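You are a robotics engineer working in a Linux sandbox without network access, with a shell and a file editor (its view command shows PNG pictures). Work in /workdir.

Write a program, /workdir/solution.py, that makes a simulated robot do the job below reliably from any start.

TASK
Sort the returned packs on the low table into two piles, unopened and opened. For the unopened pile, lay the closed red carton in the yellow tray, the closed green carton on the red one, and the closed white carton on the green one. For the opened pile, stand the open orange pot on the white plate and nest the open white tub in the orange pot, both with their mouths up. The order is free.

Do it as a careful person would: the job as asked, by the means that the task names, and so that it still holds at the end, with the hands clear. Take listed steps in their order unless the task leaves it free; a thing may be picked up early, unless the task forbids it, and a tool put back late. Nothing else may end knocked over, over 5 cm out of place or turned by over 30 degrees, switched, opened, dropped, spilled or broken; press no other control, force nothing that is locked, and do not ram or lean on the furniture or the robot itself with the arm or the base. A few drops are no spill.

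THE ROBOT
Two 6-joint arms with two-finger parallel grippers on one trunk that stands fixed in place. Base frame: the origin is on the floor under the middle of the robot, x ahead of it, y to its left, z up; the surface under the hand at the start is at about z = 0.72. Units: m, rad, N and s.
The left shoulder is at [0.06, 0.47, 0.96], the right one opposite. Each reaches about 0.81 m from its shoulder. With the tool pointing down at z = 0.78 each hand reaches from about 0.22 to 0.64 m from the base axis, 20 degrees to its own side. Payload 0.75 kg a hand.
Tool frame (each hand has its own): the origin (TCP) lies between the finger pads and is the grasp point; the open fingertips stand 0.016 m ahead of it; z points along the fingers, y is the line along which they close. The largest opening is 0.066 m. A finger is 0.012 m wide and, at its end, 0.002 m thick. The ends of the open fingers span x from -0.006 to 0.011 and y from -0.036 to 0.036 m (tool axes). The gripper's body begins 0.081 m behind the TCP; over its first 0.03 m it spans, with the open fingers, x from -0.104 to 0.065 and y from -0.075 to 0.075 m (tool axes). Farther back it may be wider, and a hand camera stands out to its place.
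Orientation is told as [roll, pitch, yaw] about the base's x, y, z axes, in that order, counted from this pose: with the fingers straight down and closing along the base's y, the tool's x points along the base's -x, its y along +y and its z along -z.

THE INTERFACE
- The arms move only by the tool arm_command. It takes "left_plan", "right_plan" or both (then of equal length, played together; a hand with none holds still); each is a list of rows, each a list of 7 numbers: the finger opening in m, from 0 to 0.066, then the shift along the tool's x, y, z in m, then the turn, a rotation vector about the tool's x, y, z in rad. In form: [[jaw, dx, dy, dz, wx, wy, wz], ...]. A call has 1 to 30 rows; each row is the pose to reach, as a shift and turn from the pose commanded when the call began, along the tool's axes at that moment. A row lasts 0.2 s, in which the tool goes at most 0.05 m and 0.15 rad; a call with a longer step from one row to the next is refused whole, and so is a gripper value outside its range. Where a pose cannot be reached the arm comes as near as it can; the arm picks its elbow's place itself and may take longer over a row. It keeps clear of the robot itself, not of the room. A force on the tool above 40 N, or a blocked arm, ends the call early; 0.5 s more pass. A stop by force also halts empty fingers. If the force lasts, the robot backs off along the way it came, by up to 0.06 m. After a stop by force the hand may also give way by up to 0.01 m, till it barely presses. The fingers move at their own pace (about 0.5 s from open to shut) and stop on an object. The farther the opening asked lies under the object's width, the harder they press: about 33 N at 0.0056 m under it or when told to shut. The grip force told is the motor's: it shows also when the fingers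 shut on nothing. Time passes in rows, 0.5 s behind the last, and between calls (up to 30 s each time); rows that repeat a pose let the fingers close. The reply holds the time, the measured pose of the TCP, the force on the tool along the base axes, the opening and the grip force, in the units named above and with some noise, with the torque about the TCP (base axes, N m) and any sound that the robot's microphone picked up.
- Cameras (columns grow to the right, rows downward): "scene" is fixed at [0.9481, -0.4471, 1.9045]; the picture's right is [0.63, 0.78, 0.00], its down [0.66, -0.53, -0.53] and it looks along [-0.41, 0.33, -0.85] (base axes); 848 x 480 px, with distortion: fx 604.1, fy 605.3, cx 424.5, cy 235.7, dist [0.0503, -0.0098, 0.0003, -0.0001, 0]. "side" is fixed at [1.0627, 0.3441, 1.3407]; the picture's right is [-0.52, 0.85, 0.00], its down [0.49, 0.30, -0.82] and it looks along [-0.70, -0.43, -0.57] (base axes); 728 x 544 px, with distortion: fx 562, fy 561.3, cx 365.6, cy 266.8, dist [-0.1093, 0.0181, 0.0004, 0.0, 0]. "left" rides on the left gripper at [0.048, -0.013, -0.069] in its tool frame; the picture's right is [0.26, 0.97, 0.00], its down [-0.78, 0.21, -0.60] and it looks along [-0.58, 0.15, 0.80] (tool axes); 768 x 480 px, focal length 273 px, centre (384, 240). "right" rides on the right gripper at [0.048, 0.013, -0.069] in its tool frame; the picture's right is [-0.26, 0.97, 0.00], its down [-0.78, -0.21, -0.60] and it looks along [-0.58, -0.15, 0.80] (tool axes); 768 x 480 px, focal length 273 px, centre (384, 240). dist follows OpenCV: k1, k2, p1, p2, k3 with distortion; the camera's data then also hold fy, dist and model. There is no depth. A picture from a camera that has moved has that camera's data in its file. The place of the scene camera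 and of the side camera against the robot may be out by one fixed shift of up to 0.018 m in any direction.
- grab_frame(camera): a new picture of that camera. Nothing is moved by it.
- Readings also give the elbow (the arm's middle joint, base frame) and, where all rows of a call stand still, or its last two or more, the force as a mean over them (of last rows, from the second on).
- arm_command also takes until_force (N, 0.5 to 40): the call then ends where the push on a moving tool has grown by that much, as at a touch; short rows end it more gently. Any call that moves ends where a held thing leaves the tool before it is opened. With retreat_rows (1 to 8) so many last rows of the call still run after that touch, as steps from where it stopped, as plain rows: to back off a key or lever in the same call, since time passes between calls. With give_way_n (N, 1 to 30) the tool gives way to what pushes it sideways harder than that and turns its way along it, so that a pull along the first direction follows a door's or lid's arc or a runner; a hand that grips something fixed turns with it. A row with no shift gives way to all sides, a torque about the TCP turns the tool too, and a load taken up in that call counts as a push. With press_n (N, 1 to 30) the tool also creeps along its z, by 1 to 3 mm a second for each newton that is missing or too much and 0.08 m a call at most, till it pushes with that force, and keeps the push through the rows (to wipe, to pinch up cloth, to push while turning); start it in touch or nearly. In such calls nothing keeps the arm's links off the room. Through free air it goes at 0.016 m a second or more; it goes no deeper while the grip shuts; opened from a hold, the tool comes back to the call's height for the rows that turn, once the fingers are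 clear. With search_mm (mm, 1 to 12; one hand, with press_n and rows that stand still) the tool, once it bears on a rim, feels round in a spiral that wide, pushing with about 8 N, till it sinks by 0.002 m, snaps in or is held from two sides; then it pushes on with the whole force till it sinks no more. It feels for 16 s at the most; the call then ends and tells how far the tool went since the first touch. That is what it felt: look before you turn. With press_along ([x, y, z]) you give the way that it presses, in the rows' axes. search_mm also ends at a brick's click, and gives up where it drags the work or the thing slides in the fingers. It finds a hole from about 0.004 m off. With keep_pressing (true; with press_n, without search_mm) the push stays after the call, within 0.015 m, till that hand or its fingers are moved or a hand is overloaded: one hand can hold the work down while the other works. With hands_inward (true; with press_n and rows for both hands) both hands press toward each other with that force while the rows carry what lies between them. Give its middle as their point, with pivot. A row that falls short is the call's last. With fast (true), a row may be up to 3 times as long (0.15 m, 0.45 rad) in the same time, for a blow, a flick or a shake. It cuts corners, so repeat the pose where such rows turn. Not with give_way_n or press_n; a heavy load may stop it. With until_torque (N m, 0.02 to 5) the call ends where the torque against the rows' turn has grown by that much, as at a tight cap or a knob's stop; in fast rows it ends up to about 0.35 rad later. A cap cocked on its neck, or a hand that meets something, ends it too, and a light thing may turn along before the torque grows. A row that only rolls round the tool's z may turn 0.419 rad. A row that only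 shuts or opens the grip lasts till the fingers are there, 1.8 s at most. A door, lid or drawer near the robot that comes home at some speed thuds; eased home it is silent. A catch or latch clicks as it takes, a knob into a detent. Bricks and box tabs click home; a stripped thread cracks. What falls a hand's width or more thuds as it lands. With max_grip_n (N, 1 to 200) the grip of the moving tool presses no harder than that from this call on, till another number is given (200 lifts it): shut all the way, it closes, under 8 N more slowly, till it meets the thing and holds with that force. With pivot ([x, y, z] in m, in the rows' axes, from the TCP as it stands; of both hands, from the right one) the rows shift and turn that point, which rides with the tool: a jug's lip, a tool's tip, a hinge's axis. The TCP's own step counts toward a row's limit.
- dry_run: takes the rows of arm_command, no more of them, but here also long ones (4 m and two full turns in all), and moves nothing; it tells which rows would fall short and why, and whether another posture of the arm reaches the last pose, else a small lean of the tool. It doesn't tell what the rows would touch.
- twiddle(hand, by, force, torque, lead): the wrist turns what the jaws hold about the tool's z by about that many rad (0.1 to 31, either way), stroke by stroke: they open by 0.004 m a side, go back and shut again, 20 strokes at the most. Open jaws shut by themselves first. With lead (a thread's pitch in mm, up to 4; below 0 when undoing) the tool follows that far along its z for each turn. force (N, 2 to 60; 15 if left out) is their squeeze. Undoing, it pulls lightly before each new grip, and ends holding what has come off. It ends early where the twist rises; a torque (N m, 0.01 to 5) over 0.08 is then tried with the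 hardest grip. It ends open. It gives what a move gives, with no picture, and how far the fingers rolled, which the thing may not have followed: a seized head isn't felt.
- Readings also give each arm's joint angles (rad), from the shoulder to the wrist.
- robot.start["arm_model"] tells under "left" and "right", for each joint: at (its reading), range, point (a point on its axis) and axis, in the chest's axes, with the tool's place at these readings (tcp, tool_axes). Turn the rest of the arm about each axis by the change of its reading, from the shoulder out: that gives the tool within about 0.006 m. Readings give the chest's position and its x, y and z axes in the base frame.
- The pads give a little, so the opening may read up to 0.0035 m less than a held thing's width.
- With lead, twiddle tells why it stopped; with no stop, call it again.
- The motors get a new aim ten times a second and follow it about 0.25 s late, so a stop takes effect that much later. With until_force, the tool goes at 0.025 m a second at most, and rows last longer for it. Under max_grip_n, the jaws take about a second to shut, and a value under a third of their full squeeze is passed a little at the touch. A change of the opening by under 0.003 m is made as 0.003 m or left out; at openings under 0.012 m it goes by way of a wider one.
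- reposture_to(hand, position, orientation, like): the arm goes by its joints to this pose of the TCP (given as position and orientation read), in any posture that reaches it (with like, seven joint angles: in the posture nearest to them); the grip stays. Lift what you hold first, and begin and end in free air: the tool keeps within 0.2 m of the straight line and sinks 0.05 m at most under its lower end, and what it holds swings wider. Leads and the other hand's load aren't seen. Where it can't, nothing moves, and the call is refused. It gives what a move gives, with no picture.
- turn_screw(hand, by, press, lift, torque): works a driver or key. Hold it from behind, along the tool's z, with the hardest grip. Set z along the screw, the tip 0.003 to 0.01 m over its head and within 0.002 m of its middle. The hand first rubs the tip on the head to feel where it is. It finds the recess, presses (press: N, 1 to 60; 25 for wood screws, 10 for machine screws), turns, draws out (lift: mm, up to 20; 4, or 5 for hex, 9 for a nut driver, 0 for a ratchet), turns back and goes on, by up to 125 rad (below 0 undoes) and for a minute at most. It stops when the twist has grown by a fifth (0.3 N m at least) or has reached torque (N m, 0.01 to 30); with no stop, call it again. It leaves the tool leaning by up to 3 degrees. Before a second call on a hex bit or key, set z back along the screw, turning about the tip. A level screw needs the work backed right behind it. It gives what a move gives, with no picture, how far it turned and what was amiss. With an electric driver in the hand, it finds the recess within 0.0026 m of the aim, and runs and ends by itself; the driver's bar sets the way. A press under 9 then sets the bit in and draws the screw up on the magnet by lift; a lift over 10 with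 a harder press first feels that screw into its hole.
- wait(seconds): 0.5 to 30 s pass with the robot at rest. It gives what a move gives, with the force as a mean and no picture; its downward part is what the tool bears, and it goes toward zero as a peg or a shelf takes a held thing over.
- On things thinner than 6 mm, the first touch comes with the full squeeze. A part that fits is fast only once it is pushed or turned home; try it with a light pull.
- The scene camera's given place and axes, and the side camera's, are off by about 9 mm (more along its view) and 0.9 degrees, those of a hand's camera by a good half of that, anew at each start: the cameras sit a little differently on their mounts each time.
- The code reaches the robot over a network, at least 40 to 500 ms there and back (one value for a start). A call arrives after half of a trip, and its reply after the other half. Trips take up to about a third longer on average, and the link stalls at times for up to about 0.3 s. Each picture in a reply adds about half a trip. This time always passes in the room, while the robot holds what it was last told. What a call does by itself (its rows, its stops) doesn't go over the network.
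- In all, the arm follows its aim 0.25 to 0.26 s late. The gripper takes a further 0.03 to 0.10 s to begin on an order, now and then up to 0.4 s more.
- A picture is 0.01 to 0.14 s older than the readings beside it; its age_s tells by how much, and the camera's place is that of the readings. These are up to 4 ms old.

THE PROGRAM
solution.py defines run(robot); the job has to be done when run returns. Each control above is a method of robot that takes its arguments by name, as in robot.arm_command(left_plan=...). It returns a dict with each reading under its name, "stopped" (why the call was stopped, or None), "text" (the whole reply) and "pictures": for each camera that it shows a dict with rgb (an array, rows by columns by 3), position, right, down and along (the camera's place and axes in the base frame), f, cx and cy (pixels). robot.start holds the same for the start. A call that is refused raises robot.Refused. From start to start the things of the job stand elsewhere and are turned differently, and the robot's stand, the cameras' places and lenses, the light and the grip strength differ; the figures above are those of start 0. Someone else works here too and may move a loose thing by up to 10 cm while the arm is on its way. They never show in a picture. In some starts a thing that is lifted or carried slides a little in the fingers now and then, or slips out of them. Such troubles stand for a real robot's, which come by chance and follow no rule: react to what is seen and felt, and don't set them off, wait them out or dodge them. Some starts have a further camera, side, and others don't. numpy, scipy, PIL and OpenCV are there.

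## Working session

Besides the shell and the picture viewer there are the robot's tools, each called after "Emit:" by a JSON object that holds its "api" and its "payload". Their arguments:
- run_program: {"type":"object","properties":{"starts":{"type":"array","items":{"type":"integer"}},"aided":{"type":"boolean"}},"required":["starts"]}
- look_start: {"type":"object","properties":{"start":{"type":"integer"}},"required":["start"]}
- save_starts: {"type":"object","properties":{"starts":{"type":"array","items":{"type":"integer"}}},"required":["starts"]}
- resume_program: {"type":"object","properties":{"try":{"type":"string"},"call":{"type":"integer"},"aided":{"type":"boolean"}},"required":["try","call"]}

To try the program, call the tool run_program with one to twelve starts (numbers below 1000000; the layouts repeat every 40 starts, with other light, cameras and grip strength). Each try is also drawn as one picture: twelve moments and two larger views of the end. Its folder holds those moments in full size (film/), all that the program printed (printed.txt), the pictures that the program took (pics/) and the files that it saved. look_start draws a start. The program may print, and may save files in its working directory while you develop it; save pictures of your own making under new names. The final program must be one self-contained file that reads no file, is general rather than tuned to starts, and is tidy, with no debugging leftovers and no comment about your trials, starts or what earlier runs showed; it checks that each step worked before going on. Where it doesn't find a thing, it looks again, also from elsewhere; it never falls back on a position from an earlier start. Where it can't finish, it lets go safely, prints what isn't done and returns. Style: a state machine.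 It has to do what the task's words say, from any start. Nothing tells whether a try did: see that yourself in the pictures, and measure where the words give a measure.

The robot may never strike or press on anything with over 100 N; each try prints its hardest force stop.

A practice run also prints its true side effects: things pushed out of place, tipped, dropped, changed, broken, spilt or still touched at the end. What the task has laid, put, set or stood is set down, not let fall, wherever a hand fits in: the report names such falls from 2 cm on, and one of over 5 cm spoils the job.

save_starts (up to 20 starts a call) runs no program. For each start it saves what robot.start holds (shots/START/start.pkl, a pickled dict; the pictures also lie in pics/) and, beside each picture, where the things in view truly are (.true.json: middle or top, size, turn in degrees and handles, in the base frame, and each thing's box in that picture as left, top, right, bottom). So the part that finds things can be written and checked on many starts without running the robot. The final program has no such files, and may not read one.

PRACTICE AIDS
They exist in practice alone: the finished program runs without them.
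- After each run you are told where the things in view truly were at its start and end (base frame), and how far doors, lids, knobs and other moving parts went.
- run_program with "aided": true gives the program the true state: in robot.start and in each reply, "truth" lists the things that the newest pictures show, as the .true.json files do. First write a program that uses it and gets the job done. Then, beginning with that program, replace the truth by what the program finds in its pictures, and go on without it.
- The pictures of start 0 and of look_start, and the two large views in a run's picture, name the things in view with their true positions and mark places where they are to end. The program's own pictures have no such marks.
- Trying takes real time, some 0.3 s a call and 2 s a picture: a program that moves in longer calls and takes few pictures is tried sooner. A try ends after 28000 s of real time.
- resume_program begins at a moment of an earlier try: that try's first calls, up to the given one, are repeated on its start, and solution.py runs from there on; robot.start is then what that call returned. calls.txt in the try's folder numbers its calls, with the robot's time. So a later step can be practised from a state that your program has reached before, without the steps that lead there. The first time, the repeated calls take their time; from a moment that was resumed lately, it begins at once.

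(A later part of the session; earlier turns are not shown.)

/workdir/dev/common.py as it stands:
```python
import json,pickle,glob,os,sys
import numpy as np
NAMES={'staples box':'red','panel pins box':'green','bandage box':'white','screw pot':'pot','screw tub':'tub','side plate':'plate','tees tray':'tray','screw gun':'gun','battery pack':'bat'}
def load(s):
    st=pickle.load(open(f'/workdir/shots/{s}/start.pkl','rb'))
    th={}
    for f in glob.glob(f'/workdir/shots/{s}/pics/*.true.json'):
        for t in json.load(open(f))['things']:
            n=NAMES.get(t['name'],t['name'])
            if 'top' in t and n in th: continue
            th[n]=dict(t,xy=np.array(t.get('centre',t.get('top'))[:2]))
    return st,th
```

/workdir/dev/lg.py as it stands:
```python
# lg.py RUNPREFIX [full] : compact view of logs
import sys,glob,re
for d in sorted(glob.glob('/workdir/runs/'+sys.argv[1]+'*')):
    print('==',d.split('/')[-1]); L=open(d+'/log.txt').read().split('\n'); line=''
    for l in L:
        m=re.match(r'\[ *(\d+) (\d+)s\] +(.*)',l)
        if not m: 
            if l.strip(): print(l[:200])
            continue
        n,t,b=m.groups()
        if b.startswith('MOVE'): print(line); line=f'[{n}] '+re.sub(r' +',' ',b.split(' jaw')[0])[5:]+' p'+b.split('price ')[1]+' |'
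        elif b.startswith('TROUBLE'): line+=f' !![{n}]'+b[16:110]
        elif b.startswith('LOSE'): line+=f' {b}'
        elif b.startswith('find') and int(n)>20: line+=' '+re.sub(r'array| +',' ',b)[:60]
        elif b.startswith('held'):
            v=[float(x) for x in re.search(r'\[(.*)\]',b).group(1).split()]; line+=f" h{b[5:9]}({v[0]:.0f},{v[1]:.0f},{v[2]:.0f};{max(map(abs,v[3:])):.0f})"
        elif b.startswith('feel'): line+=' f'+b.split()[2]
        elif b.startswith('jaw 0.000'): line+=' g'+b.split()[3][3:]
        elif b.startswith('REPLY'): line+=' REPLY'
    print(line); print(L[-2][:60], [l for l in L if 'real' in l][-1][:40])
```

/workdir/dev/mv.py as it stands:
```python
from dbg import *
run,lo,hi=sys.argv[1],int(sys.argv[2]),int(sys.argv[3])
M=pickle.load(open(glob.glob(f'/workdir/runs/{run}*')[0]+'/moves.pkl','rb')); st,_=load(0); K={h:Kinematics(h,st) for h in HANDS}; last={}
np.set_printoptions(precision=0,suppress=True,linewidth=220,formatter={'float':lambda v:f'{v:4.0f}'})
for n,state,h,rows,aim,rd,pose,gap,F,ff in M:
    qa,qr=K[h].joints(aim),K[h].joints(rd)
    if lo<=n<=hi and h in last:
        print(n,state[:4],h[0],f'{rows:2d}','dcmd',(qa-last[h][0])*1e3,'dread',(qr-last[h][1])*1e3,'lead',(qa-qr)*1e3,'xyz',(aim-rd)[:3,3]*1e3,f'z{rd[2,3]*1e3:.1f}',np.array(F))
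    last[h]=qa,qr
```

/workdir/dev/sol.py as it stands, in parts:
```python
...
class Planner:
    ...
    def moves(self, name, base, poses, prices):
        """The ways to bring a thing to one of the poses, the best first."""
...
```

Emit:
{"api": "run_program", "payload": {"starts": [5,15,29,30,3,2,10,22], "aided": true}}

```text
start 5: the program ran to its end; ended at 598 s after 426 calls; force stops 0; side effects: none; picture: runs/007_start5/film.png
truly, at the start (base frame, m): staples box middle [0.339, 0.143, 0.735], turned -48.0 degrees; tees tray top [0.603, 0.02, 0.723], turned 4.0 degrees; panel pins box middle [0.311, -0.01, 0.74], turned -37.0 degrees; bandage box middle [0.456, 0.005, 0.75], turned -57.0 degrees; screw pot middle [0.312, -0.132, 0.75], turned 86.0 degrees; side plate top [0.644, -0.255, 0.726], turned -10.0 degrees; screw tub middle [0.437, -0.21, 0.755], turned 59.0 degrees; screw pot top [0.312, -0.132, 0.724], turned 86.0 degrees; screw gun middle [0.349, 0.3, 0.877], turned 95.0 degrees; screw gun direction switch middle [0.357, 0.281, 0.894], slid to 0.0 (shut 0.0, open 0.012); screw gun trigger middle [0.349, 0.3, 0.883], slid to -0.0 (shut 0.0, open 0.006); battery pack middle [0.35, 0.29, 0.749], turned 95.0 degrees; tees tray middle [0.603, 0.02, 0.742], turned 4.0 degrees; screw gun chuck middle [0.337, 0.437, 0.93], turned to 0.0 degrees (shut 0.0, open 360.0)
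truly, at the end (base frame, m): staples box middle [0.597, -0.007, 0.739], turned 40.0 degrees; tees tray top [0.602, 0.02, 0.723], turned 4.0 degrees; panel pins box middle [0.595, -0.006, 0.774], turned -140.0 degrees; bandage box middle [0.591, -0.007, 0.824], turned -141.0 degrees; screw pot middle [0.642, -0.26, 0.756], turned 112.0 degrees; side plate top [0.644, -0.255, 0.726], turned -10.0 degrees; screw tub middle [0.642, -0.259, 0.765], turned -17.0 degrees; screw pot top [0.642, -0.26, 0.73], turned 112.0 degrees; screw gun chuck middle [0.337, 0.437, 0.93], turned to 0.0 degrees (shut 0.0, open 360.0); screw gun direction switch middle [0.357, 0.281, 0.894], slid to 0.0 (shut 0.0, open 0.012); screw gun trigger middle [0.349, 0.3, 0.883], slid to -0.0 (shut 0.0, open 0.006); screw gun middle [0.349, 0.3, 0.877], turned 95.0 degrees; battery pack middle [0.35, 0.29, 0.749], turned 95.0 degrees
truly, parts that move: screw gun direction switch slides from 0 (shut) to 12 (open) mm: 0 at the start, 0 to 0 on the way, 0 at the end; screw gun trigger slides from 0 (shut) to 6 (open) mm: -0 at the start, -0 to -0 on the way, -0 at the end; screw gun chuck turns from 0 (shut) to 360 (open) degrees: 0 at the start, 0 to 0 on the way, 0 at the end
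SET_DOWN: the red carton met something 0.034 m over its place
SET_DOWN: the green carton met something 0.038 m over its place
Both piles stand.

start 15: the program ran to its end; ended at 928 s after 519 calls; force stops 4, the hardest at 40 N; side effects: none; picture: runs/007_start15/film.png
truly, at the start (base frame, m): staples box middle [0.378, 0.071, 0.735], turned 89.0 degrees; tees tray top [0.625, 0.033, 0.723], turned -82.0 degrees; panel pins box middle [0.388, -0.033, 0.74], turned -171.0 degrees; bandage box middle [0.556, 0.172, 0.75], turned -113.0 degrees; screw pot middle [0.352, -0.145, 0.75], turned 59.0 degrees; side plate top [0.663, -0.182, 0.726], turned -103.0 degrees; screw tub middle [0.322, -0.289, 0.755], turned -65.0 degrees; screw pot top [0.352, -0.145, 0.724], turned 59.0 degrees; screw gun middle [0.349, 0.3, 0.877], turned 95.0 degrees; screw gun direction switch middle [0.357, 0.28, 0.894], slid to 0.0 (shut 0.0, open 0.012); screw gun trigger middle [0.349, 0.3, 0.883], slid to -0.0 (shut 0.0, open 0.006); battery pack middle [0.35, 0.29, 0.749], turned 95.0 degrees; screw gun chuck middle [0.337, 0.437, 0.93], turned to 0.0 degrees (shut 0.0, open 360.0)
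truly, at the end (base frame, m): staples box middle [0.589, 0.039, 0.739], turned 173.0 degrees; tees tray top [0.625, 0.033, 0.723], turned -82.0 degrees; panel pins box middle [0.587, 0.042, 0.774], turned 143.0 degrees; bandage box middle [0.588, 0.04, 0.824], turned -36.0 degrees; screw pot middle [0.654, -0.171, 0.756], turned -82.0 degrees; side plate top [0.663, -0.182, 0.726], turned -103.0 degrees; screw tub middle [0.654, -0.172, 0.765], turned 132.0 degrees; screw pot top [0.654, -0.171, 0.73], turned -82.0 degrees; screw gun chuck middle [0.337, 0.437, 0.93], turned to 0.0 degrees (shut 0.0, open 360.0); screw gun direction switch middle [0.357, 0.28, 0.894], slid to 0.0 (shut 0.0, open 0.012); screw gun trigger middle [0.349, 0.3, 0.883], slid to -0.0 (shut 0.0, open 0.006); screw gun middle [0.349, 0.3, 0.877], turned 95.0 degrees; battery pack middle [0.35, 0.29, 0.749], turned 95.0 degrees
truly, parts that move: screw gun direction switch slides from 0 (shut) to 12 (open) mm: 0 at the start, 0 to 0 on the way, 0 at the end; screw gun trigger slides from 0 (shut) to 6 (open) mm: -0 at the start, -0 to -0 on the way, -0 at the end; screw gun chuck turns from 0 (shut) to 360 (open) degrees: 0 at the start, 0 to 0 on the way, 0 at the end
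ALIGN: the left arm stopped: stopped in row 2 (left hand): the force on the tool passed its limit at 40 N (the readings are from after the stop); the commanded pose is now the measured one
CARRY: the left arm stopped: stopped in row 3 (left hand): the force on the tool passed its limit at 40 N (the readings are from after the stop); the commanded pose is now the measured one
ALIGN: the left arm stopped: stopped in row 2 (left hand): the force on the tool passed its limit at 40 N (the readings are from after the stop); the commanded pose is now the measured one
CARRY: the left arm stopped: stopped in row 3 (left hand): the force on the tool passed its limit at 40 N (the readings are from after the stop); the commanded pose is now the measured one
Not done: orange pot on the white plate; white tub on the orange pot

start 29: the program ran to its end; ended at 963 s after 585 calls; force stops 0; side effects: panel pins box tipped; picture: runs/007_start29/film.png
truly, at the start (base frame, m): staples box middle [0.399, 0.179, 0.735], turned 7.0 degrees; tees tray top [0.676, 0.128, 0.723], turned -51.0 degrees; panel pins box middle [0.386, 0.094, 0.74], turned 122.0 degrees; bandage box middle [0.472, 0.073, 0.75], turned -83.0 degrees; screw pot middle [0.405, -0.129, 0.75], turned 116.0 degrees; side plate top [0.659, -0.196, 0.726], turned 21.0 degrees; screw tub middle [0.303, -0.284, 0.755], turned -94.0 degrees; screw pot top [0.405, -0.129, 0.724], turned 116.0 degrees; screw gun middle [0.349, 0.3, 0.877], turned 95.0 degrees; screw gun direction switch middle [0.357, 0.281, 0.894], slid to 0.0 (shut 0.0, open 0.012); screw gun trigger middle [0.349, 0.3, 0.883], slid to -0.0 (shut 0.0, open 0.006); screw gun chuck middle [0.337, 0.437, 0.93], turned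 to 0.0 degrees (shut 0.0, open 360.0); battery pack middle [0.35, 0.29, 0.749], turned 95.0 degrees; side plate middle [0.659, -0.196, 0.73], turned 21.0 degrees
truly, at the end (base frame, m): staples box middle [0.635, 0.104, 0.739], turned 136.0 degrees; tees tray top [0.676, 0.128, 0.723], turned -51.0 degrees; panel pins box middle [0.634, 0.105, 0.789], turned -71.0 degrees; bandage box middle [0.634, 0.106, 0.854], turned -23.0 degrees; screw pot middle [0.653, -0.189, 0.756], turned -178.0 degrees; side plate top [0.659, -0.196, 0.726], turned 21.0 degrees; screw tub middle [0.654, -0.19, 0.765], turned 113.0 degrees; screw pot top [0.653, -0.189, 0.73], turned -178.0 degrees; screw gun chuck middle [0.337, 0.437, 0.93], turned to 0.0 degrees (shut 0.0, open 360.0); screw gun direction switch middle [0.357, 0.281, 0.894], slid to 0.0 (shut 0.0, open 0.012); screw gun trigger middle [0.349, 0.3, 0.883], slid to -0.0 (shut 0.0, open 0.006); screw gun middle [0.349, 0.3, 0.877], turned 95.0 degrees; battery pack middle [0.35, 0.29, 0.749], turned 95.0 degrees
truly, parts that move: screw gun direction switch slides from 0 (shut) to 12 (open) mm: 0 at the start, 0 to 0 on the way, 0 at the end; screw gun trigger slides from 0 (shut) to 6 (open) mm: -0 at the start, -0 to -0 on the way, -0 at the end; screw gun chuck turns from 0 (shut) to 360 (open) degrees: 0 at the start, 0 to 0 on the way, 0 at the end
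APPROACH: the red carton isn't where it was
CARRY: the left arm stopped: stopped in row 9 (left hand): the held thing left the tool; the commanded pose is now the measured one
CARRY: the left arm stopped: stopped in row 7 (left hand): the held thing left the tool; the commanded pose is now the measured one
CARRY: the left arm stopped: stopped in row 7 (left hand): the held thing left the tool; the commanded pose is now the measured one
Both piles stand.

start 30: the program ran to its end; ended at 523 s after 374 calls; force stops 0; side effects: none; picture: runs/007_start30/film.png
truly, at the start (base frame, m): staples box middle [0.338, 0.097, 0.735], turned 137.0 degrees; tees tray top [0.653, 0.088, 0.723], turned 98.0 degrees; panel pins box middle [0.307, -0.059, 0.74], turned 134.0 degrees; bandage box middle [0.473, 0.063, 0.75], turned 94.0 degrees; screw pot middle [0.438, -0.122, 0.75], turned 71.0 degrees; side plate top [0.651, -0.207, 0.726], turned -91.0 degrees; screw tub middle [0.373, -0.298, 0.755], turned 103.0 degrees; screw pot top [0.438, -0.122, 0.724], turned 71.0 degrees; screw gun middle [0.349, 0.3, 0.877], turned 95.0 degrees; screw gun direction switch middle [0.357, 0.28, 0.894], slid to 0.0 (shut 0.0, open 0.012); screw gun trigger middle [0.349, 0.3, 0.883], slid to -0.0 (shut 0.0, open 0.006); battery pack middle [0.35, 0.29, 0.749], turned 95.0 degrees; screw gun chuck middle [0.337, 0.437, 0.93], turned to 0.0 degrees (shut 0.0, open 360.0); side plate middle [0.651, -0.207, 0.73], turned -91.0 degrees; tees tray middle [0.653, 0.088, 0.742], turned 98.0 degrees
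truly, at the end (base frame, m): staples box middle [0.621, 0.081, 0.739], turned -41.0 degrees; tees tray top [0.653, 0.088, 0.723], turned 98.0 degrees; panel pins box middle [0.62, 0.082, 0.774], turned 138.0 degrees; bandage box middle [0.619, 0.08, 0.824], turned 155.0 degrees; screw pot middle [0.649, -0.209, 0.756], turned 26.0 degrees; side plate top [0.651, -0.207, 0.726], turned -91.0 degrees; screw tub middle [0.648, -0.208, 0.765], turned 23.0 degrees; screw pot top [0.649, -0.209, 0.73], turned 26.0 degrees; screw gun chuck middle [0.337, 0.437, 0.93], turned to 0.0 degrees (shut 0.0, open 360.0); screw gun direction switch middle [0.357, 0.28, 0.894], slid to 0.0 (shut 0.0, open 0.012); screw gun trigger middle [0.349, 0.3, 0.883], slid to -0.0 (shut 0.0, open 0.006); screw gun middle [0.349, 0.3, 0.877], turned 95.0 degrees; battery pack middle [0.35, 0.29, 0.749], turned 95.0 degrees
truly, parts that move: screw gun direction switch slides from 0 (shut) to 12 (open) mm: 0 at the start, 0 to 0 on the way, 0 at the end; screw gun trigger slides from 0 (shut) to 6 (open) mm: -0 at the start, -0 to -0 on the way, -0 at the end; screw gun chuck turns from 0 (shut) to 360 (open) degrees: 0 at the start, 0 to 0 on the way, 0 at the end
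APPROACH: the orange pot isn't where it was
Both piles stand.

start 3: the program ran to its end; ended at 631 s after 386 calls; force stops 1, the hardest at 40 N; side effects: none; picture: runs/007_start3/film.png
truly, at the start (base frame, m): staples box middle [0.299, 0.164, 0.735], turned -108.0 degrees; tees tray top [0.674, 0.111, 0.723], turned -163.0 degrees; panel pins box middle [0.337, 0.025, 0.74], turned 83.0 degrees; bandage box middle [0.508, 0.203, 0.75], turned 106.0 degrees; screw pot middle [0.418, -0.107, 0.75], turned 24.0 degrees; side plate top [0.676, -0.198, 0.726], turned -113.0 degrees; screw tub middle [0.353, -0.247, 0.755], turned -45.0 degrees; screw pot top [0.418, -0.107, 0.724], turned 24.0 degrees; screw gun middle [0.349, 0.35, 0.877], turned 95.0 degrees; screw gun direction switch middle [0.357, 0.33, 0.894], slid to 0.0 (shut 0.0, open 0.012); screw gun trigger middle [0.349, 0.35, 0.883], slid to -0.0 (shut 0.0, open 0.006); battery pack middle [0.35, 0.34, 0.749], turned 95.0 degrees; screw gun chuck middle [0.337, 0.487, 0.93], turned to 0.0 degrees (shut 0.0, open 360.0); tees tray middle [0.674, 0.111, 0.742], turned -163.0 degrees
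truly, at the end (base frame, m): staples box middle [0.664, 0.143, 0.739], turned 134.0 degrees; tees tray top [0.674, 0.111, 0.723], turned -162.0 degrees; panel pins box middle [0.664, 0.144, 0.774], turned 149.0 degrees; bandage box middle [0.663, 0.145, 0.824], turned 150.0 degrees; screw pot middle [0.666, -0.205, 0.756], turned -56.0 degrees; screw tub middle [0.664, -0.205, 0.765], turned -152.0 degrees; screw gun chuck middle [0.337, 0.487, 0.93], turned to 0.0 degrees (shut 0.0, open 360.0); screw gun direction switch middle [0.357, 0.33, 0.894], slid to 0.0 (shut 0.0, open 0.012); screw gun middle [0.349, 0.35, 0.877], turned 95.0 degrees; screw gun trigger middle [0.349, 0.35, 0.883], slid to -0.0 (shut 0.0, open 0.006); battery pack middle [0.35, 0.34, 0.749], turned 95.0 degrees
truly, parts that move: screw gun direction switch slides from 0 (shut) to 12 (open) mm: 0 at the start, 0 to 0 on the way, 0 at the end; screw gun trigger slides from 0 (shut) to 6 (open) mm: -0 at the start, -0 to -0 on the way, -0 at the end; screw gun chuck turns from 0 (shut) to 360 (open) degrees: 0 at the start, 0 to 0 on the way, 0 at the end
APPROACH: the red carton isn't where it was
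CARRY: the left arm stopped: stopped in row 4 (left hand): the force on the tool passed its limit at 40 N (the readings are from after the stop); the commanded pose is now the measured one
Both piles stand.

start 2: the program ran to its end; ended at 518 s after 376 calls; force stops 0; side effects: none; picture: runs/007_start2/film.png
truly, at the start (base frame, m): staples box middle [0.498, -0.189, 0.735], turned -13.0 degrees; tees tray top [0.35, -0.195, 0.723], turned -4.0 degrees; panel pins box middle [0.615, 0.058, 0.74], turned -46.0 degrees; bandage box middle [0.5, 0.006, 0.75], turned -72.0 degrees; screw pot middle [0.498, 0.121, 0.75], turned -177.0 degrees; side plate top [0.279, 0.18, 0.726], turned -168.0 degrees; screw tub middle [0.53, 0.24, 0.755], turned -11.0 degrees; screw pot top [0.498, 0.121, 0.724], turned -177.0 degrees; side plate middle [0.279, 0.18, 0.73], turned -168.0 degrees; tees tray middle [0.35, -0.195, 0.742], turned -4.0 degrees; screw gun direction switch middle [0.593, -0.331, 0.894], slid to 0.0 (shut 0.0, open 0.012); screw gun middle [0.601, -0.35, 0.877], turned -85.0 degrees; screw gun trigger middle [0.601, -0.35, 0.883], slid to -0.0 (shut 0.0, open 0.006)
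truly, at the end (base frame, m): staples box middle [0.348, -0.198, 0.739], turned 176.0 degrees; tees tray top [0.351, -0.194, 0.723], turned -4.0 degrees; panel pins box middle [0.351, -0.199, 0.774], turned -66.0 degrees; bandage box middle [0.352, -0.206, 0.824], turned -66.0 degrees; screw pot middle [0.283, 0.18, 0.756], turned -103.0 degrees; screw tub middle [0.281, 0.179, 0.765], turned -43.0 degrees; screw pot top [0.283, 0.18, 0.73], turned -103.0 degrees; screw gun direction switch middle [0.593, -0.331, 0.894], slid to 0.0 (shut 0.0, open 0.012); screw gun chuck middle [0.613, -0.487, 0.93], turned to 0.0 degrees (shut 0.0, open 360.0); screw gun middle [0.601, -0.35, 0.877], turned -85.0 degrees; screw gun trigger middle [0.601, -0.35, 0.883], slid to -0.0 (shut 0.0, open 0.006); tees tray middle [0.351, -0.194, 0.742], turned -4.0 degrees; side plate middle [0.279, 0.18, 0.73], turned -168.0 degrees
truly, parts that move: screw gun direction switch slides from 0 (shut) to 12 (open) mm: 0 at the start, 0 to 0 on the way, 0 at the end; screw gun trigger slides from 0 (shut) to 6 (open) mm: -0 at the start, -0 to -0 on the way, -0 at the end; screw gun chuck turns from 0 (shut) to 360 (open) degrees: 0 at the start, 0 to 0 on the way, 0 at the end
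Both piles stand.

start 10: the program ran to its end; ended at 642 s after 411 calls; force stops 0; side effects: none; picture: runs/007_start10/film.png
truly, at the start (base frame, m): staples box middle [0.321, -0.05, 0.735], turned -117.0 degrees; tees tray top [0.673, -0.114, 0.723], turned -82.0 degrees; panel pins box middle [0.427, -0.106, 0.74], turned -9.0 degrees; bandage box middle [0.545, 0.041, 0.75], turned -176.0 degrees; screw pot middle [0.396, -0.229, 0.75], turned 90.0 degrees; side plate top [0.577, -0.343, 0.726], turned 176.0 degrees; screw tub middle [0.338, -0.349, 0.755], turned -177.0 degrees; screw pot top [0.396, -0.229, 0.724], turned 90.0 degrees; screw gun middle [0.349, 0.2, 0.877], turned 95.0 degrees; screw gun direction switch middle [0.357, 0.181, 0.894], slid to 0.0 (shut 0.0, open 0.012); screw gun trigger middle [0.349, 0.2, 0.883], slid to -0.0 (shut 0.0, open 0.006); battery pack middle [0.35, 0.19, 0.749], turned 95.0 degrees; screw gun chuck middle [0.337, 0.337, 0.93], turned to 0.0 degrees (shut 0.0, open 360.0); side plate middle [0.577, -0.343, 0.73], turned 176.0 degrees
truly, at the end (base frame, m): staples box middle [0.652, -0.114, 0.739], turned -172.0 degrees; tees tray top [0.673, -0.114, 0.723], turned -82.0 degrees; panel pins box middle [0.653, -0.111, 0.774], turned 23.0 degrees; bandage box middle [0.654, -0.112, 0.824], turned -158.0 degrees; screw pot middle [0.564, -0.347, 0.756], turned 54.0 degrees; side plate top [0.577, -0.343, 0.726], turned 176.0 degrees; screw tub middle [0.563, -0.346, 0.765], turned 161.0 degrees; screw pot top [0.564, -0.347, 0.73], turned 54.0 degrees; screw gun chuck middle [0.337, 0.337, 0.93], turned to 0.0 degrees (shut 0.0, open 360.0); screw gun trigger middle [0.349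, 0.2, 0.883], slid to -0.0 (shut 0.0, open 0.006); screw gun direction switch middle [0.357, 0.181, 0.894], slid to 0.0 (shut 0.0, open 0.012); screw gun middle [0.349, 0.2, 0.877], turned 95.0 degrees; battery pack middle [0.35, 0.19, 0.749], turned 95.0 degrees
truly, parts that move: screw gun direction switch slides from 0 (shut) to 12 (open) mm: 0 at the start, 0 to 0 on the way, 0 at the end; screw gun trigger slides from 0 (shut) to 6 (open) mm: -0 at the start, -0 to -0 on the way, -0 at the end; screw gun chuck turns from 0 (shut) to 360 (open) degrees: 0 at the start, 0 to 0 on the way, 0 at the end
APPROACH: the red carton isn't where it was
Both piles stand.

start 22: the program ran to its end; ended at 550 s after 367 calls; force stops 0; side effects: none; picture: runs/007_start22/film.png
truly, at the start (base frame, m): staples box middle [0.442, 0.166, 0.735], turned 115.0 degrees; tees tray top [0.632, 0.071, 0.723], turned 92.0 degrees; panel pins box middle [0.299, 0.005, 0.74], turned 56.0 degrees; bandage box middle [0.529, 0.203, 0.75], turned 68.0 degrees; screw pot middle [0.463, -0.027, 0.75], turned -177.0 degrees; side plate top [0.646, -0.181, 0.726], turned -8.0 degrees; screw tub middle [0.318, -0.129, 0.755], turned -166.0 degrees; screw pot top [0.463, -0.027, 0.724], turned -177.0 degrees; screw gun middle [0.349, 0.35, 0.877], turned 95.0 degrees; screw gun direction switch middle [0.357, 0.331, 0.894], slid to 0.0 (shut 0.0, open 0.012); screw gun trigger middle [0.349, 0.35, 0.883], slid to -0.0 (shut 0.0, open 0.006); screw gun chuck middle [0.337, 0.487, 0.93], turned to 0.0 degrees (shut 0.0, open 360.0); battery pack middle [0.35, 0.34, 0.749], turned 95.0 degrees; side plate middle [0.646, -0.181, 0.73], turned -8.0 degrees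; tees tray middle [0.632, 0.071, 0.742], turned 92.0 degrees
truly, at the end (base frame, m): staples box middle [0.609, 0.067, 0.739], turned 168.0 degrees; tees tray top [0.632, 0.071, 0.723], turned 92.0 degrees; panel pins box middle [0.609, 0.065, 0.774], turned 154.0 degrees; bandage box middle [0.609, 0.065, 0.824], turned 154.0 degrees; screw pot middle [0.641, -0.178, 0.756], turned -177.0 degrees; screw tub middle [0.642, -0.178, 0.765], turned -100.0 degrees; screw gun chuck middle [0.337, 0.487, 0.93], turned to 0.0 degrees (shut 0.0, open 360.0); screw gun direction switch middle [0.357, 0.331, 0.894], slid to 0.0 (shut 0.0, open 0.012); screw gun middle [0.349, 0.35, 0.877], turned 95.0 degrees; screw gun trigger middle [0.349, 0.35, 0.883], slid to -0.0 (shut 0.0, open 0.006); battery pack middle [0.35, 0.34, 0.749], turned 95.0 degrees
truly, parts that move: screw gun direction switch slides from 0 (shut) to 12 (open) mm: 0 at the start, 0 to 0 on the way, 0 at the end; screw gun trigger slides from 0 (shut) to 6 (open) mm: -0 at the start, -0 to -0 on the way, -0 at the end; screw gun chuck turns from 0 (shut) to 360 (open) degrees: 0 at the start, 0 to 0 on the way, 0 at the end
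Both piles stand.
```

```bash
cd /workdir/dev; export OMP_NUM_THREADS=1 OPENBLAS_NUM_THREADS=1; sed -i "s/b\[16:110\]/b[16:75]/; s/print(line); print(L\[-2\].*/print(line)/" lg.py; python lg.py 007_start15; python lg.py 007_start29;  python lg.py 007_start5; python lg.py 007_start3 | grep -v '^\[.*f0.0$' 
```

```text
== 007_start15

[22] pot->plate right lean 25 skew 0 at [ 12.1 -45.3 39. ] p0.3/0.6 | f0.0 g049 h0.94(-5,1,-3;4) h0.99(-5,1,-2;5) h0.99(-5,1,-2;5) h0.95(-5,1,-2;5) f9.2 h0.99(-5,1,-2;5)
[90] tub->pot right lean 30 skew 0 at [ 21.1 -36.6 62. ] p0.4/0.8 | f0.0 g043 h0.99(-5,-0,-1;1) h0.95(-4,-0,-0;1) h0.97(-4,-0,-1;1) f6.3 h0.67(-5,-1,-8;3)
[159] red->None left lean 0 skew 0 at [ 0. 0. 18.] p0.1/9.8 | f0.0 g444 h0.82(1,0,0;1) h0.83(1,0,3;2) h0.83(1,0,4;1) f0.0
[216] red->tray left lean 30 skew 0 at [30.6 -0. 18. ] p2.4/8.8 | f0.0 g444 h0.91(1,0,0;0) h0.94(1,1,-0;1) REPLY !![248]'the left arm stopped: stopped in row 2 (left hand): the fo LOSE pot find pot None find pot None find pot None find pot None REPLY !![253]'the left arm stopped: stopped in row 3 (left hand): the fo find pot None find pot None find pot None find pot None h0.93(1,0,0;0) h0.91(1,0,0;0) h0.94(1,0,0;0) REPLY !![278]'the left arm stopped: stopped in row 2 (left hand): the fo find pot None find pot None find pot None find pot None REPLY !![283]'the left arm stopped: stopped in row 3 (left hand): the fo find pot None find pot None find pot None find pot None h0.94(1,0,0;1) h0.93(1,1,0;1) f0.0 find pot None find pot None find pot None find pot None find pot None find pot None find pot None find pot None find pot (0.65,  ([ 626.4, -172.2, 760.1]), 0.06) LOSE pot find pot None find pot None find pot None find pot None find pot None find pot None find pot None find pot None find pot None find pot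 None find pot None find pot None find pot None find pot None find pot None find pot None find pot None find pot None find pot None find pot None find pot None find pot None find pot None find pot None find pot None find pot None find pot (0.64,  ([ 625.9, -171.9, 760.2]), 0.06) LOSE pot find pot None find pot None find pot None find pot None
[404] green->red left lean 30 skew 0 at [-11.9 0. 24. ] p1.3/2.6 | f0.0 g490 h0.90(-1,-0,-3;1) h0.82(-2,-1,-1;4) h0.90(-2,-0,-0;4) h0.88(-2,-0,-0;4) f0.0 find pot None find pot None find pot None find pot None
[465] white->green left lean 40 skew 7 at [ 0. -0. 40.] p2.0/2.2 | f0.0 g397 h0.79(3,2,3;4) h0.75(3,2,3;4) h0.79(0,2,4;5) f0.0 find pot None find pot None find pot None find pot None
== 007_start29

[22] pot->plate right lean 25 skew 0 at [-45.3 -12.1 39. ] p0.3/0.6 | f0.0 g051 h0.96(4,-5,-0;4) h0.96(4,-6,-1;3) h0.96(4,-6,-2;3) h0.96(4,-6,-2;3) f0.0
[85] tub->pot right lean 30 skew 0 at [ 21.1 -36.6 62. ] p0.4/0.7 | f0.0 g037 h0.99(-5,-0,-0;1) h0.94(-1,-0,6;3) h0.95(-1,-0,6;4) h0.95(-3,-0,3;5) f0.0
[150] red->None left lean 25 skew 0 at [15.3 0. 18. ] p1.7/7.7 | LOSE red !![161]"the red carton isn't where it was") find red (0.86,  ([492.6, 171.4, 720. ]), 0.03)
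[169] red->None left lean 10 skew 0 at [15.3 0. 18. ] p1.3/8.1 | f0.0 g444 h0.99(-1,0,-2;2) h0.96(-0,0,-1;2) f0.0
[220] red->tray left lean 35 skew 0 at [15.3 -0. 18. ] p1.1/5.3 | f0.0 g444 h0.89(2,0,-1;0) h0.92(2,0,-1;1) h0.84(2,1,-1;1) f0.0
[281] green->None left lean 0 skew 7 at [ 0. 0. 24.] p1.6/3.8 | f0.0 g506 h0.94(-1,2,1;7) h0.90(-0,2,1;6) f0.0
[325] green->red left lean 35 skew 0 at [ 0. 0. 24.] p0.8/1.3 | f0.0 g492 h0.81(0,1,-2;1) REPLY !![349]'the left arm stopped: stopped in row 9 (left hand): the he LOSE green LOSE white find green (0.79,  ([509.2, 11.7, 720. ]), 0.07) find white (0.96,  ([459.7, 80.7, 720. ]), 0.06)
[357] green->None right lean 30 skew 0 at [-8.5 0. 54. ] p1.4/3.4 | f0.0 g393 h0.99(3,-0,3;0) h0.98(3,-0,3;1) h0.98(3,-0,3;1) f0.0
[409] green->red left lean 35 skew 0 at [ 0. 0. 54.] p0.7/1.0 | f0.0 g393 h0.79(1,1,-1;1) REPLY !![431]'the left arm stopped: stopped in row 7 (left hand): the he LOSE green find green (0.84,  ([395.4, -53.6, 720. ]), 0.07)
[440] green->red left lean 40 skew 0 at [ 0. -0. 54.] p0.9/1.0 | f0.0 g393 h0.75(-2,0,1;1) REPLY !![464]'the left arm stopped: stopped in row 7 (left hand): the he LOSE green find green (0.82,  ([524.9, 11.8, 720. ]), 0.07)
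[472] green->red left lean 35 skew 0 at [ 0. 0. 54.] p0.8/1.1 | f0.0 g393 h0.82(2,0,-0;2) h0.79(0,0,0;2) h0.85(2,0,3;1) h0.83(1,0,4;2) f0.0
[534] white->green left lean 30 skew 7 at [13.6 -0. 40. ] p2.2/2.6 | f0.0 g398 h0.82(1,-0,0;5) h0.82(0,-0,0;5) h0.66(-0,-1,-0;5) f0.0
== 007_start5

[22] pot->plate right lean 16 skew 0 at [-23.5 40.6 39. ] p0.2/0.2 | f0.0 g024 h0.88(3,1,-1;2) h0.97(1,0,-0;2) h0.94(1,0,-0;2) f0.0
[79] tub->pot right lean 20 skew 0 at [ 36.6 -21.1 62. ] p0.2/0.3 | f0.0 g024 h0.91(-1,1,-0;1) h0.81(-1,1,0;1) h0.76(-1,0,-0;1) f0.0
[144] red->None left lean 20 skew 0 at [-15.3 0. 18. ] p1.6/9.7 | f0.0 g444 h1.00(2,0,-1;0) h1.00(1,0,-0;0) h1.00(1,0,-0;0) f36.7 h0.96(1,0,-0;0) !![183]'the red carton met something 0.034 m over its place') h1.00(1,0,-0;0) f0.0
[217] red->tray right lean 40 skew 0 at [ 0. -0. 18.] p1.4/6.4 | f0.0 g445 h0.95(-2,-0,-0;1) h0.95(-2,-0,-0;1) h0.96(-2,-1,-0;2) f0.0
[274] green->red right lean 40 skew 0 at [ 0. 0. 24.] p1.0/1.5 | f0.0 g493 h0.94(1,0,-1;0) h0.87(1,0,-1;1) h0.90(2,1,-1;1) f40.5 h0.89(1,0,-1;1) !![313]'the green carton met something 0.038 m over its place') h0.86(1,0,-1;1) h0.90(2,0,-1;1) h0.89(2,0,-1;1) f0.0
[362] white->green right lean 40 skew 7 at [ 0. 0. 40.] p2.4/3.1 | f0.0 g401 h0.94(-1,2,1;6) h0.88(0,2,1;6) h0.93(-0,2,1;6) h0.92(-0,2,0;6) f0.0
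== 007_start3

[142] red->tray left lean 35 skew 0 at [-15.3 0. 18. ] p1.3/6.0 | LOSE red !![151]"the red carton isn't where it was") find red (0.82,  ([362.2, 142.8, 720. ]), 0.03)
== 007_start30

[22] pot->plate right lean 20 skew 0 at [ 40.6 -23.5 39. ] p0.2/0.3 | LOSE pot !![32]"the orange pot isn't where it was") find pot (0.83,  ([ 508.2, -119.6, 720. ]), 0.06)
```

View /workdir/runs/007_start29/film.png

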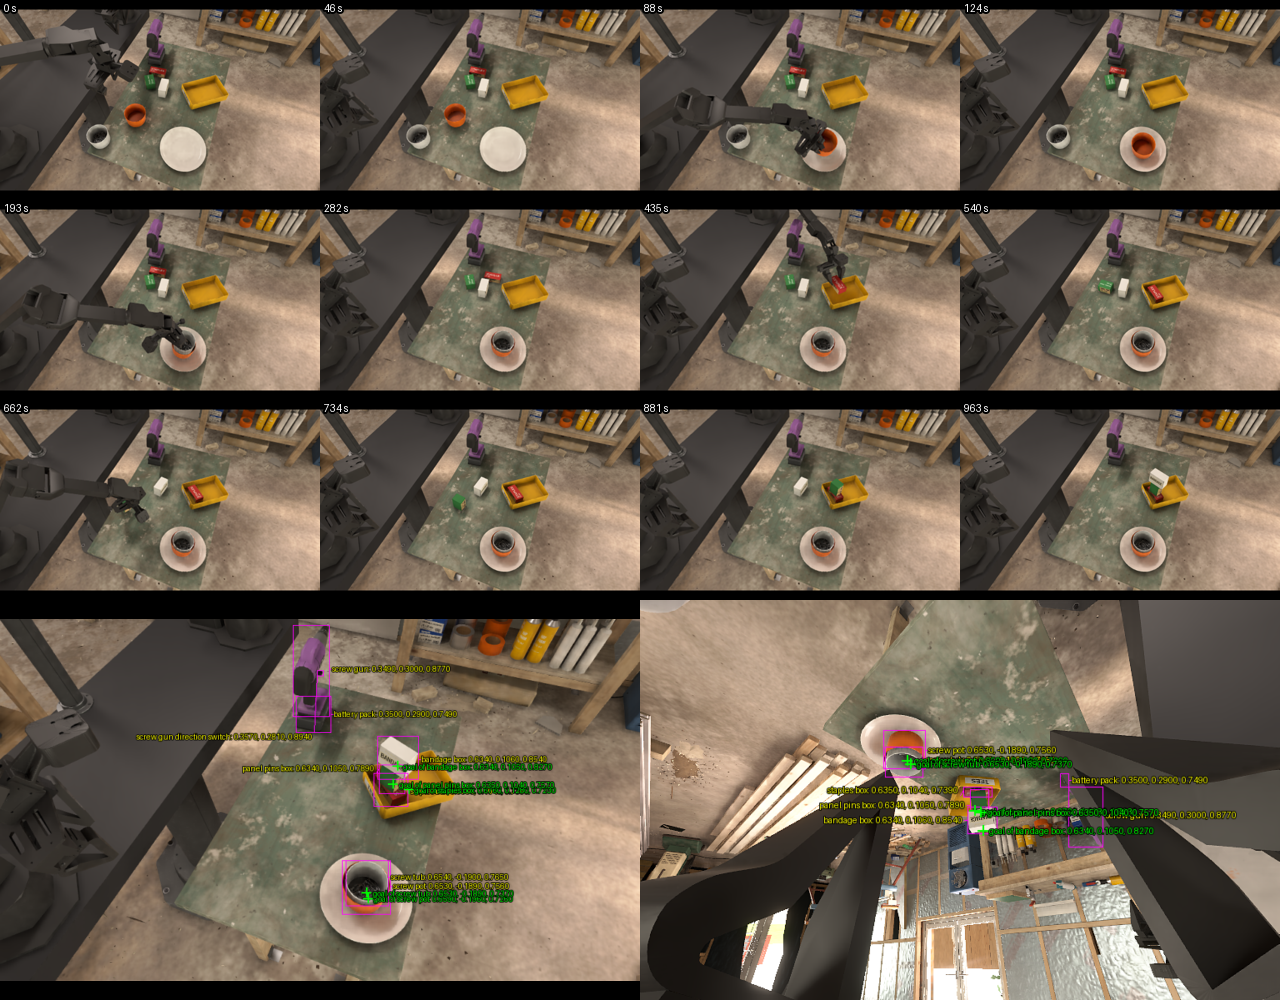

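```bash
cd /workdir/dev; export OMP_NUM_THREADS=1 OPENBLAS_NUM_THREADS=1; R=../runs/007_start29; grep -E '^\[(34[5-9]|35[0-2]|42[89]|43[0-2]|46[1-5]) ' $R/log.txt | cut -c1-260; python - <<'EOF'
from dbg import *
M=pickle.load(open('/workdir/runs/007_start29/moves.pkl','rb'))
for n,state,h,rows,aim,rd,pose,gap,F,ff in M:
    if 344<=n<=351 or 427<=n<=432 or 460<=n<=466 or 492<n<505: print(n,state,h,rows,pose[:3,3]*1e3,f'{gap*1e3:.1f}',F,ff)
EOF
```

```text
[346 580s]   settle off 1.5
[347 580s]   #99 left: tra 0.77/0.3[4,3,-1] whi 0.89/0.6[4,4,1] gre* 0.81/0.7[5,5,0]
[347 580s]   held 0.81 gap 0.0492 vs plan [ 0.3  0.7 -1.7  0.1 -0.1 -0.8] tilt 0.5
[347 580s] CARRY (real 1209) err [ -3.6 -11.2   4.2  -0.4  -1.7  -3.8]
[349 586s] REPLY ['left_position: [0.5272, 0.0509, 0.8667]', 'left_ft_force: [5.8, -4.8, 0.8]', 'right_position: [0.3294, -0.3924, 1.1251]', 'right_ft_force: [-0.2, -1.1, -0.1]']
[349 586s] TROUBLE Trouble('the left arm stopped: stopped in row 9 (left hand): the held thing left the tool; the commanded pose is now the measured one')
[349 586s] RECOVER (real 1221) err [-3.1 -9.1  4.3  2.1 -2.5 -1.6]
[349 586s]   LOSE green
[350 588s]   jaw 0.066 gap 0.0660
[351 591s] REVIEW (real 1227) err [-2.6 -8.9  4.5  2.2 -2.5 -1.4]
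[429 717s]   settle off 1.4
[430 717s]   #124 left: tra 0.78/0.4[3,2,-1] pla 0.64/0.2[0,3,0] pot 0.71/0.5[3,2,1] tub 0.75/0.6[0,3,1] red 0.58/0.2[2,2,0] whi 0.78/0.6[4,4,0] gre* 0.79/0.7[5,2,-1]
[430 717s]   held 0.79 gap 0.0393 vs plan [ 0.9  0.7 -1.1 -1.3  0.7  0.1] tilt 1.3
[430 717s] CARRY (real 1493) err [-4.6 -9.   3.1 -0.2 -2.9 -2.5]
[431 722s] REPLY ['left_position: [0.4119, -0.0017, 0.8668]', 'left_ft_force: [-0.4, 1.3, -0.2]', 'right_position: [0.3307, -0.3923, 1.1223]', 'right_ft_force: [3.9, -0.1, 3.8]']
[431 722s] TROUBLE Trouble('the left arm stopped: stopped in row 7 (left hand): the held thing left the tool; the commanded pose is now the measured one')
[431 722s] RECOVER (real 1505) err [-3.4 -9.2  3.3  0.5 -2.8 -2.5]
[431 722s]   LOSE green
[432 724s]   jaw 0.062 gap 0.0623
[461 775s]   settle off 1.0
[462 775s]   #137 left: pot 0.63/0.1[2,2,1] tub 0.83/0.1[1,4,1] whi 0.82/1.0[4,4,1] gre* 0.75/0.6[4,3,1]
[462 775s]   held 0.75 gap 0.0393 vs plan [-2.1  0.4  0.7  0.9  0.4 -0.9] tilt 0.9
[462 775s] CARRY (real 1609) err [ -4.7 -11.4   4.6   0.   -3.   -2.8]
[464 781s] REPLY ['left_position: [0.5258, 0.0506, 0.8996]', 'left_ft_force: [0.3, -0.4, 0.2]', 'right_position: [0.3306, -0.3924, 1.122]', 'right_ft_force: [0.4, 0.9, 0.6]']
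[464 781s] TROUBLE Trouble('the left arm stopped: stopped in row 7 (left hand): the held thing left the tool; the commanded pose is now the measured one')
[464 781s] RECOVER (real 1623) err [ -3.2 -10.4   4.9   1.7  -3.   -2. ]
[464 781s]   LOSE green
[465 783s]   jaw 0.062 gap 0.0621
344 grasp left 3 [381.9  58.7 750.1] 49.2 [-5.5, 12.6, 6.4] 12.5
345 lift left 3 [380.4  61.9 764.6] 49.2 [8.7, -14.6, -12.8] 12.2
346 lift left 2 [381.   59.9 769.9] 49.2 [-3.0, 2.9, -10.3] 11.8
348 carry left 5 [381.1  60.2 840.3] 49.2 [-1.0, 1.6, -10.8] 12.7
350 recover left 3 [523.6  41.8 870.8] 66.0 [-0.3, 1.1, 0.3] 0.0
351 recover left 9 [488.4  77.4 938.2] 66.0 [16.0, -14.8, -3.5] 0.0
427 grasp left 3 [341.1 -96.2 781.2] 39.3 [-6.3, 15.2, 3.3] 12.6
428 lift left 3 [339.9 -93.  791.1] 39.3 [8.6, -24.1, -11.7] 12.6
429 lift left 2 [340.9 -95.2 800.2] 39.3 [-1.1, 3.3, -10.4] 12.6
432 recover left 3 [408.5 -11.  870.1] 62.3 [-0.8, 0.7, -0.5] 0.0
460 lift left 3 [392.4 -50.2 791.1] 39.3 [9.8, -22.3, -11.4] 12.9
461 lift left 3 [394.8 -54.1 802.6] 39.3 [1.4, -5.1, -8.8] 12.5
463 carry left 6 [456.8 -40.5 845.9] 39.3 [2.8, -5.1, -9.7] 12.5
465 recover left 3 [523.1  40.7 904.6] 62.1 [1.9, -1.3, 2.4] 0.0
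466 recover left 9 [475.6  70.8 965.6] 62.1 [15.0, -13.4, -2.0] 0.1
494 carry left 3 [517.8  13.  843.4] 39.3 [15.1, -17.0, -8.6] 12.6
495 carry left 12 [569.  219.5 901. ] 39.3 [17.7, -8.6, -7.4] 12.8
498 carry left 8 [638.5 107.5 861.2] 39.3 [-26.4, 17.5, -1.8] 13.2
499 align left 2 [638.  105.9 860. ] 39.3 [22.1, -13.2, -2.3] 12.8
500 align left 2 [634.2 106.9 852.5] 39.3 [25.2, -14.7, -5.3] 12.5
501 align left 2 [634.1 108.5 853.5] 39.3 [-6.6, 4.6, -10.0] 12.6
502 align left 2 [636.5 106.  858.7] 39.3 [-5.3, 3.2, -8.9] 12.1
503 align left 2 [634.3 106.6 854.2] 39.3 [27.2, -16.4, -6.0] 12.6
504 align left 2 [635.  107.  857.4] 39.3 [-20.2, 12.6, -4.2] 12.5
```

```bash
cd /workdir/dev; export OMP_NUM_THREADS=1 OPENBLAS_NUM_THREADS=1
python mv.py 007_start5 177 183 | cut -c1-200; python mv.py 007_start5 307 313| cut -c1-200;  python mv.py 007_start15 70 80| cut -c1-200; grep -E '^\[ *(2[0-2]|5[0-9]|6[0-9]|8[0-9]|24[89]|25[0-2]) ' ../runs/007_start15/log.txt | grep '#' | grep -oE '#[0-9]+ [a-z]+:|(pla|pot|tub)\*? [^ ]*' | tr '\n' ' '
```

```text
177 alig l  2 dcmd [   0   -3   17    0  -16   -2] dread [  -0   -2    1    8  -10   -7] lead [  -0  -47    9   -9   -8    0] xyz [   1   -7   28] z774.3 [  16  -34  -10]
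178 alig l  2 dcmd [   1   -2    4  -12   11    9] dread [   0    1   -2   -9   11    2] lead [   0  -49   14  -13   -9    7] xyz [   1   -6   27] z774.0 [   9  -22  -10]
180 set_ l  2 dcmd [  -0   40    1   -1  -16    2] dread [  -0   -3   24   -6  -30    8] lead [   0   -6   -9   -7    5    1] xyz [   0   -3    7] z769.4 [   7  -18   -2]
181 set_ l  2 dcmd [   1   16  -37    9   25   -9] dread [   0    1  -29    4   27   -5] lead [   1    9  -18   -2    4   -2] xyz [   1   -2    0] z776.8 [ -15   31    1]
182 set_ l  3 dcmd [  -1  -15    9   -5    1    3] dread [   1    1   -4    0    5   -2] lead [  -0   -7   -4   -7    0    3] xyz [  -0   -3    6] z777.6 [  -5   15   -1]
310 set_ r  2 dcmd [   0   40    1   -0   -6    1] dread [   1    0   -3    4    5   -8] lead [   3  -13    9   -7  -15    1] xyz [   1    2    7] z825.7 [  -5   -4   -1]
311 set_ r  4 dcmd [   0   14    1   -6  -17   12] dread [   0    2    3  -11  -17   14] lead [   3   -1    7   -2  -15   -0] xyz [  -1    2   -1] z825.3 [  -3   -4    4]
312 set_ r  3 dcmd [   0  -54    2   -4   11   -5] dread [   1    1   -1   -4   13   -7] lead [   2  -56   10   -2  -17    1] xyz [   4    5   38] z823.5 [  16   13  -10]
70 set_ r  3 dcmd [   6    9    7    0  -10   -3] dread [  -0    9   17    1  -14   -4] lead [   3   -2    5   -6  -10   -5] xyz [   1    1   -0] z780.7 [ -28  -12    2]
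71 set_ r  2 dcmd [   3    6  -21   -0   -1   -1] dread [   2    8  -25   -1    5   -0] lead [   3   -4    8   -5  -16   -5] xyz [   1    1    0] z783.8 [ -27  -13    3]
72 set_ r  3 dcmd [   0    4   28    2  -13   -2] dread [   2   -2   27    1  -20   -4] lead [   1    3   10   -4  -10   -4] xyz [  -1   -1   -5] z777.1 [   7    3    5]
73 set_ r  3 dcmd [  -6   13  -23    2    1   -1] dread [  -1   15  -12    6    0   -7] lead [  -3    0   -1   -7   -9    2] xyz [   3   -2    0] z772.0 [ -24  -10    5]
74 set_ r  2 dcmd [  -0    4   14   -7   -5    8] dread [  -0    2    1   -9   -6   14] lead [  -3    3   12   -5   -8   -3] xyz [  -1   -4   -6] z770.6 [  -2    0    6]
75 set_ r  3 dcmd [  -0    9    1   11   -5  -16] dread [  -2   -2    5    8   -4  -14] lead [  -2   14    8   -2   -9   -5] xyz [  -2   -3  -11] z770.8 [   3    2    9]
76 set_ r  4 dcmd [   6   18  -17   -0   -6    0] dread [  -0   10  -17    3   -3    1] lead [   4   21    8   -5  -11   -5] xyz [  -5   -0  -16] z770.5 [  -1   -3   12]
77 set_ r  3 dcmd [  -7  -21   -8   -2    3    8] dread [   0    1   -1    1   -6    2] lead [  -3   -1    0   -8   -3    0] xyz [   2   -3    0] z770.6 [  21   10    4]
79 rele r  3 dcmd [   0    0    0    0    0    0] dread [  -2    0    0    2   -2   -2] lead [  -1   -1   -0  -10   -1    2] xyz [   1   -2    0] z770.5 [  -2    0    1]
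80 rele r  2 dcmd [  -4  -71   52    2   -2   -6] dread [  -3  -24   25   -2   14    0] lead [  -2  -47   27   -6  -16   -4] xyz [   5   -1   21] z776.5 [  27   13   -9]
#7 side: pot 0.86/1.0[4,-3,0] pla 0.98/1.0 tub 0.92/1.0[3,-1,1] #8 left: pla 0.93/1.0 #9 right: pot 0.77/1.0[2,0,0] pla 0.94/1.0 tub 0.94/0.9[1,1,1] #18 right: pla 0.38/0.2[0,-4,0] pot* 0.99/0.4[7,2,3] #19 right: pla 0.41/0.2[0,-3,0] pot* 0.99/0.4[7,2,4] #20 scene: pla 0.96/0.8[0,-4,0] tub 0.89/0.8[0,-2,1] pot* 0.17/0.8[7,2,4] #21 right: pla 0.39/0.2[0,-3,0] pot* 0.95/0.4[8,1,4] #22 right: pla 0.37/0.2[0,-3,0] pot* 0.98/0.4[8,0,5] #23 scene: pla 0.97/0.8[0,-3,0] tub 0.90/0.9[0,-1,1] pot* 0.19/0.9[8,0,5] #25 right: pla 0.98/0.6[3,-3,0] tub 0.36/0.2[1,-2,1] pot 0.99/0.9[5,-2,0] #26 scene: pla 0.96/1.0 tub 0.92/1.0[2,-2,1] pot 0.65/1.0[4,-2,0] #27 side: pla 0.96/1.0 tub 0.92/1.0[2,-1,1] pot 0.71/1.0[3,-2,0] #28 left: pla 0.90/0.8 pot 0.87/1.0[3,-2,0] #65 scene: pla 0.97/1.0[2,-1,0] pot 0.35/1.0[11,-12,,0] tub 0.78/1.0[3,-2,0] #66 side: pla 0.97/1.0[3,0,0] pot 0.15/0.6[11,-12,,0] tub 0.51/0.9[3,-2,0] #67 left: pla 0.92/0.3[2,0,0] tub 0.56/0.3[3,-2,0] #68 right: pla 0.95/0.8[2,-1,0] pot 0.18/0.6[11,-12,,0] tub 0.63/0.8[2,-1,0] 
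```

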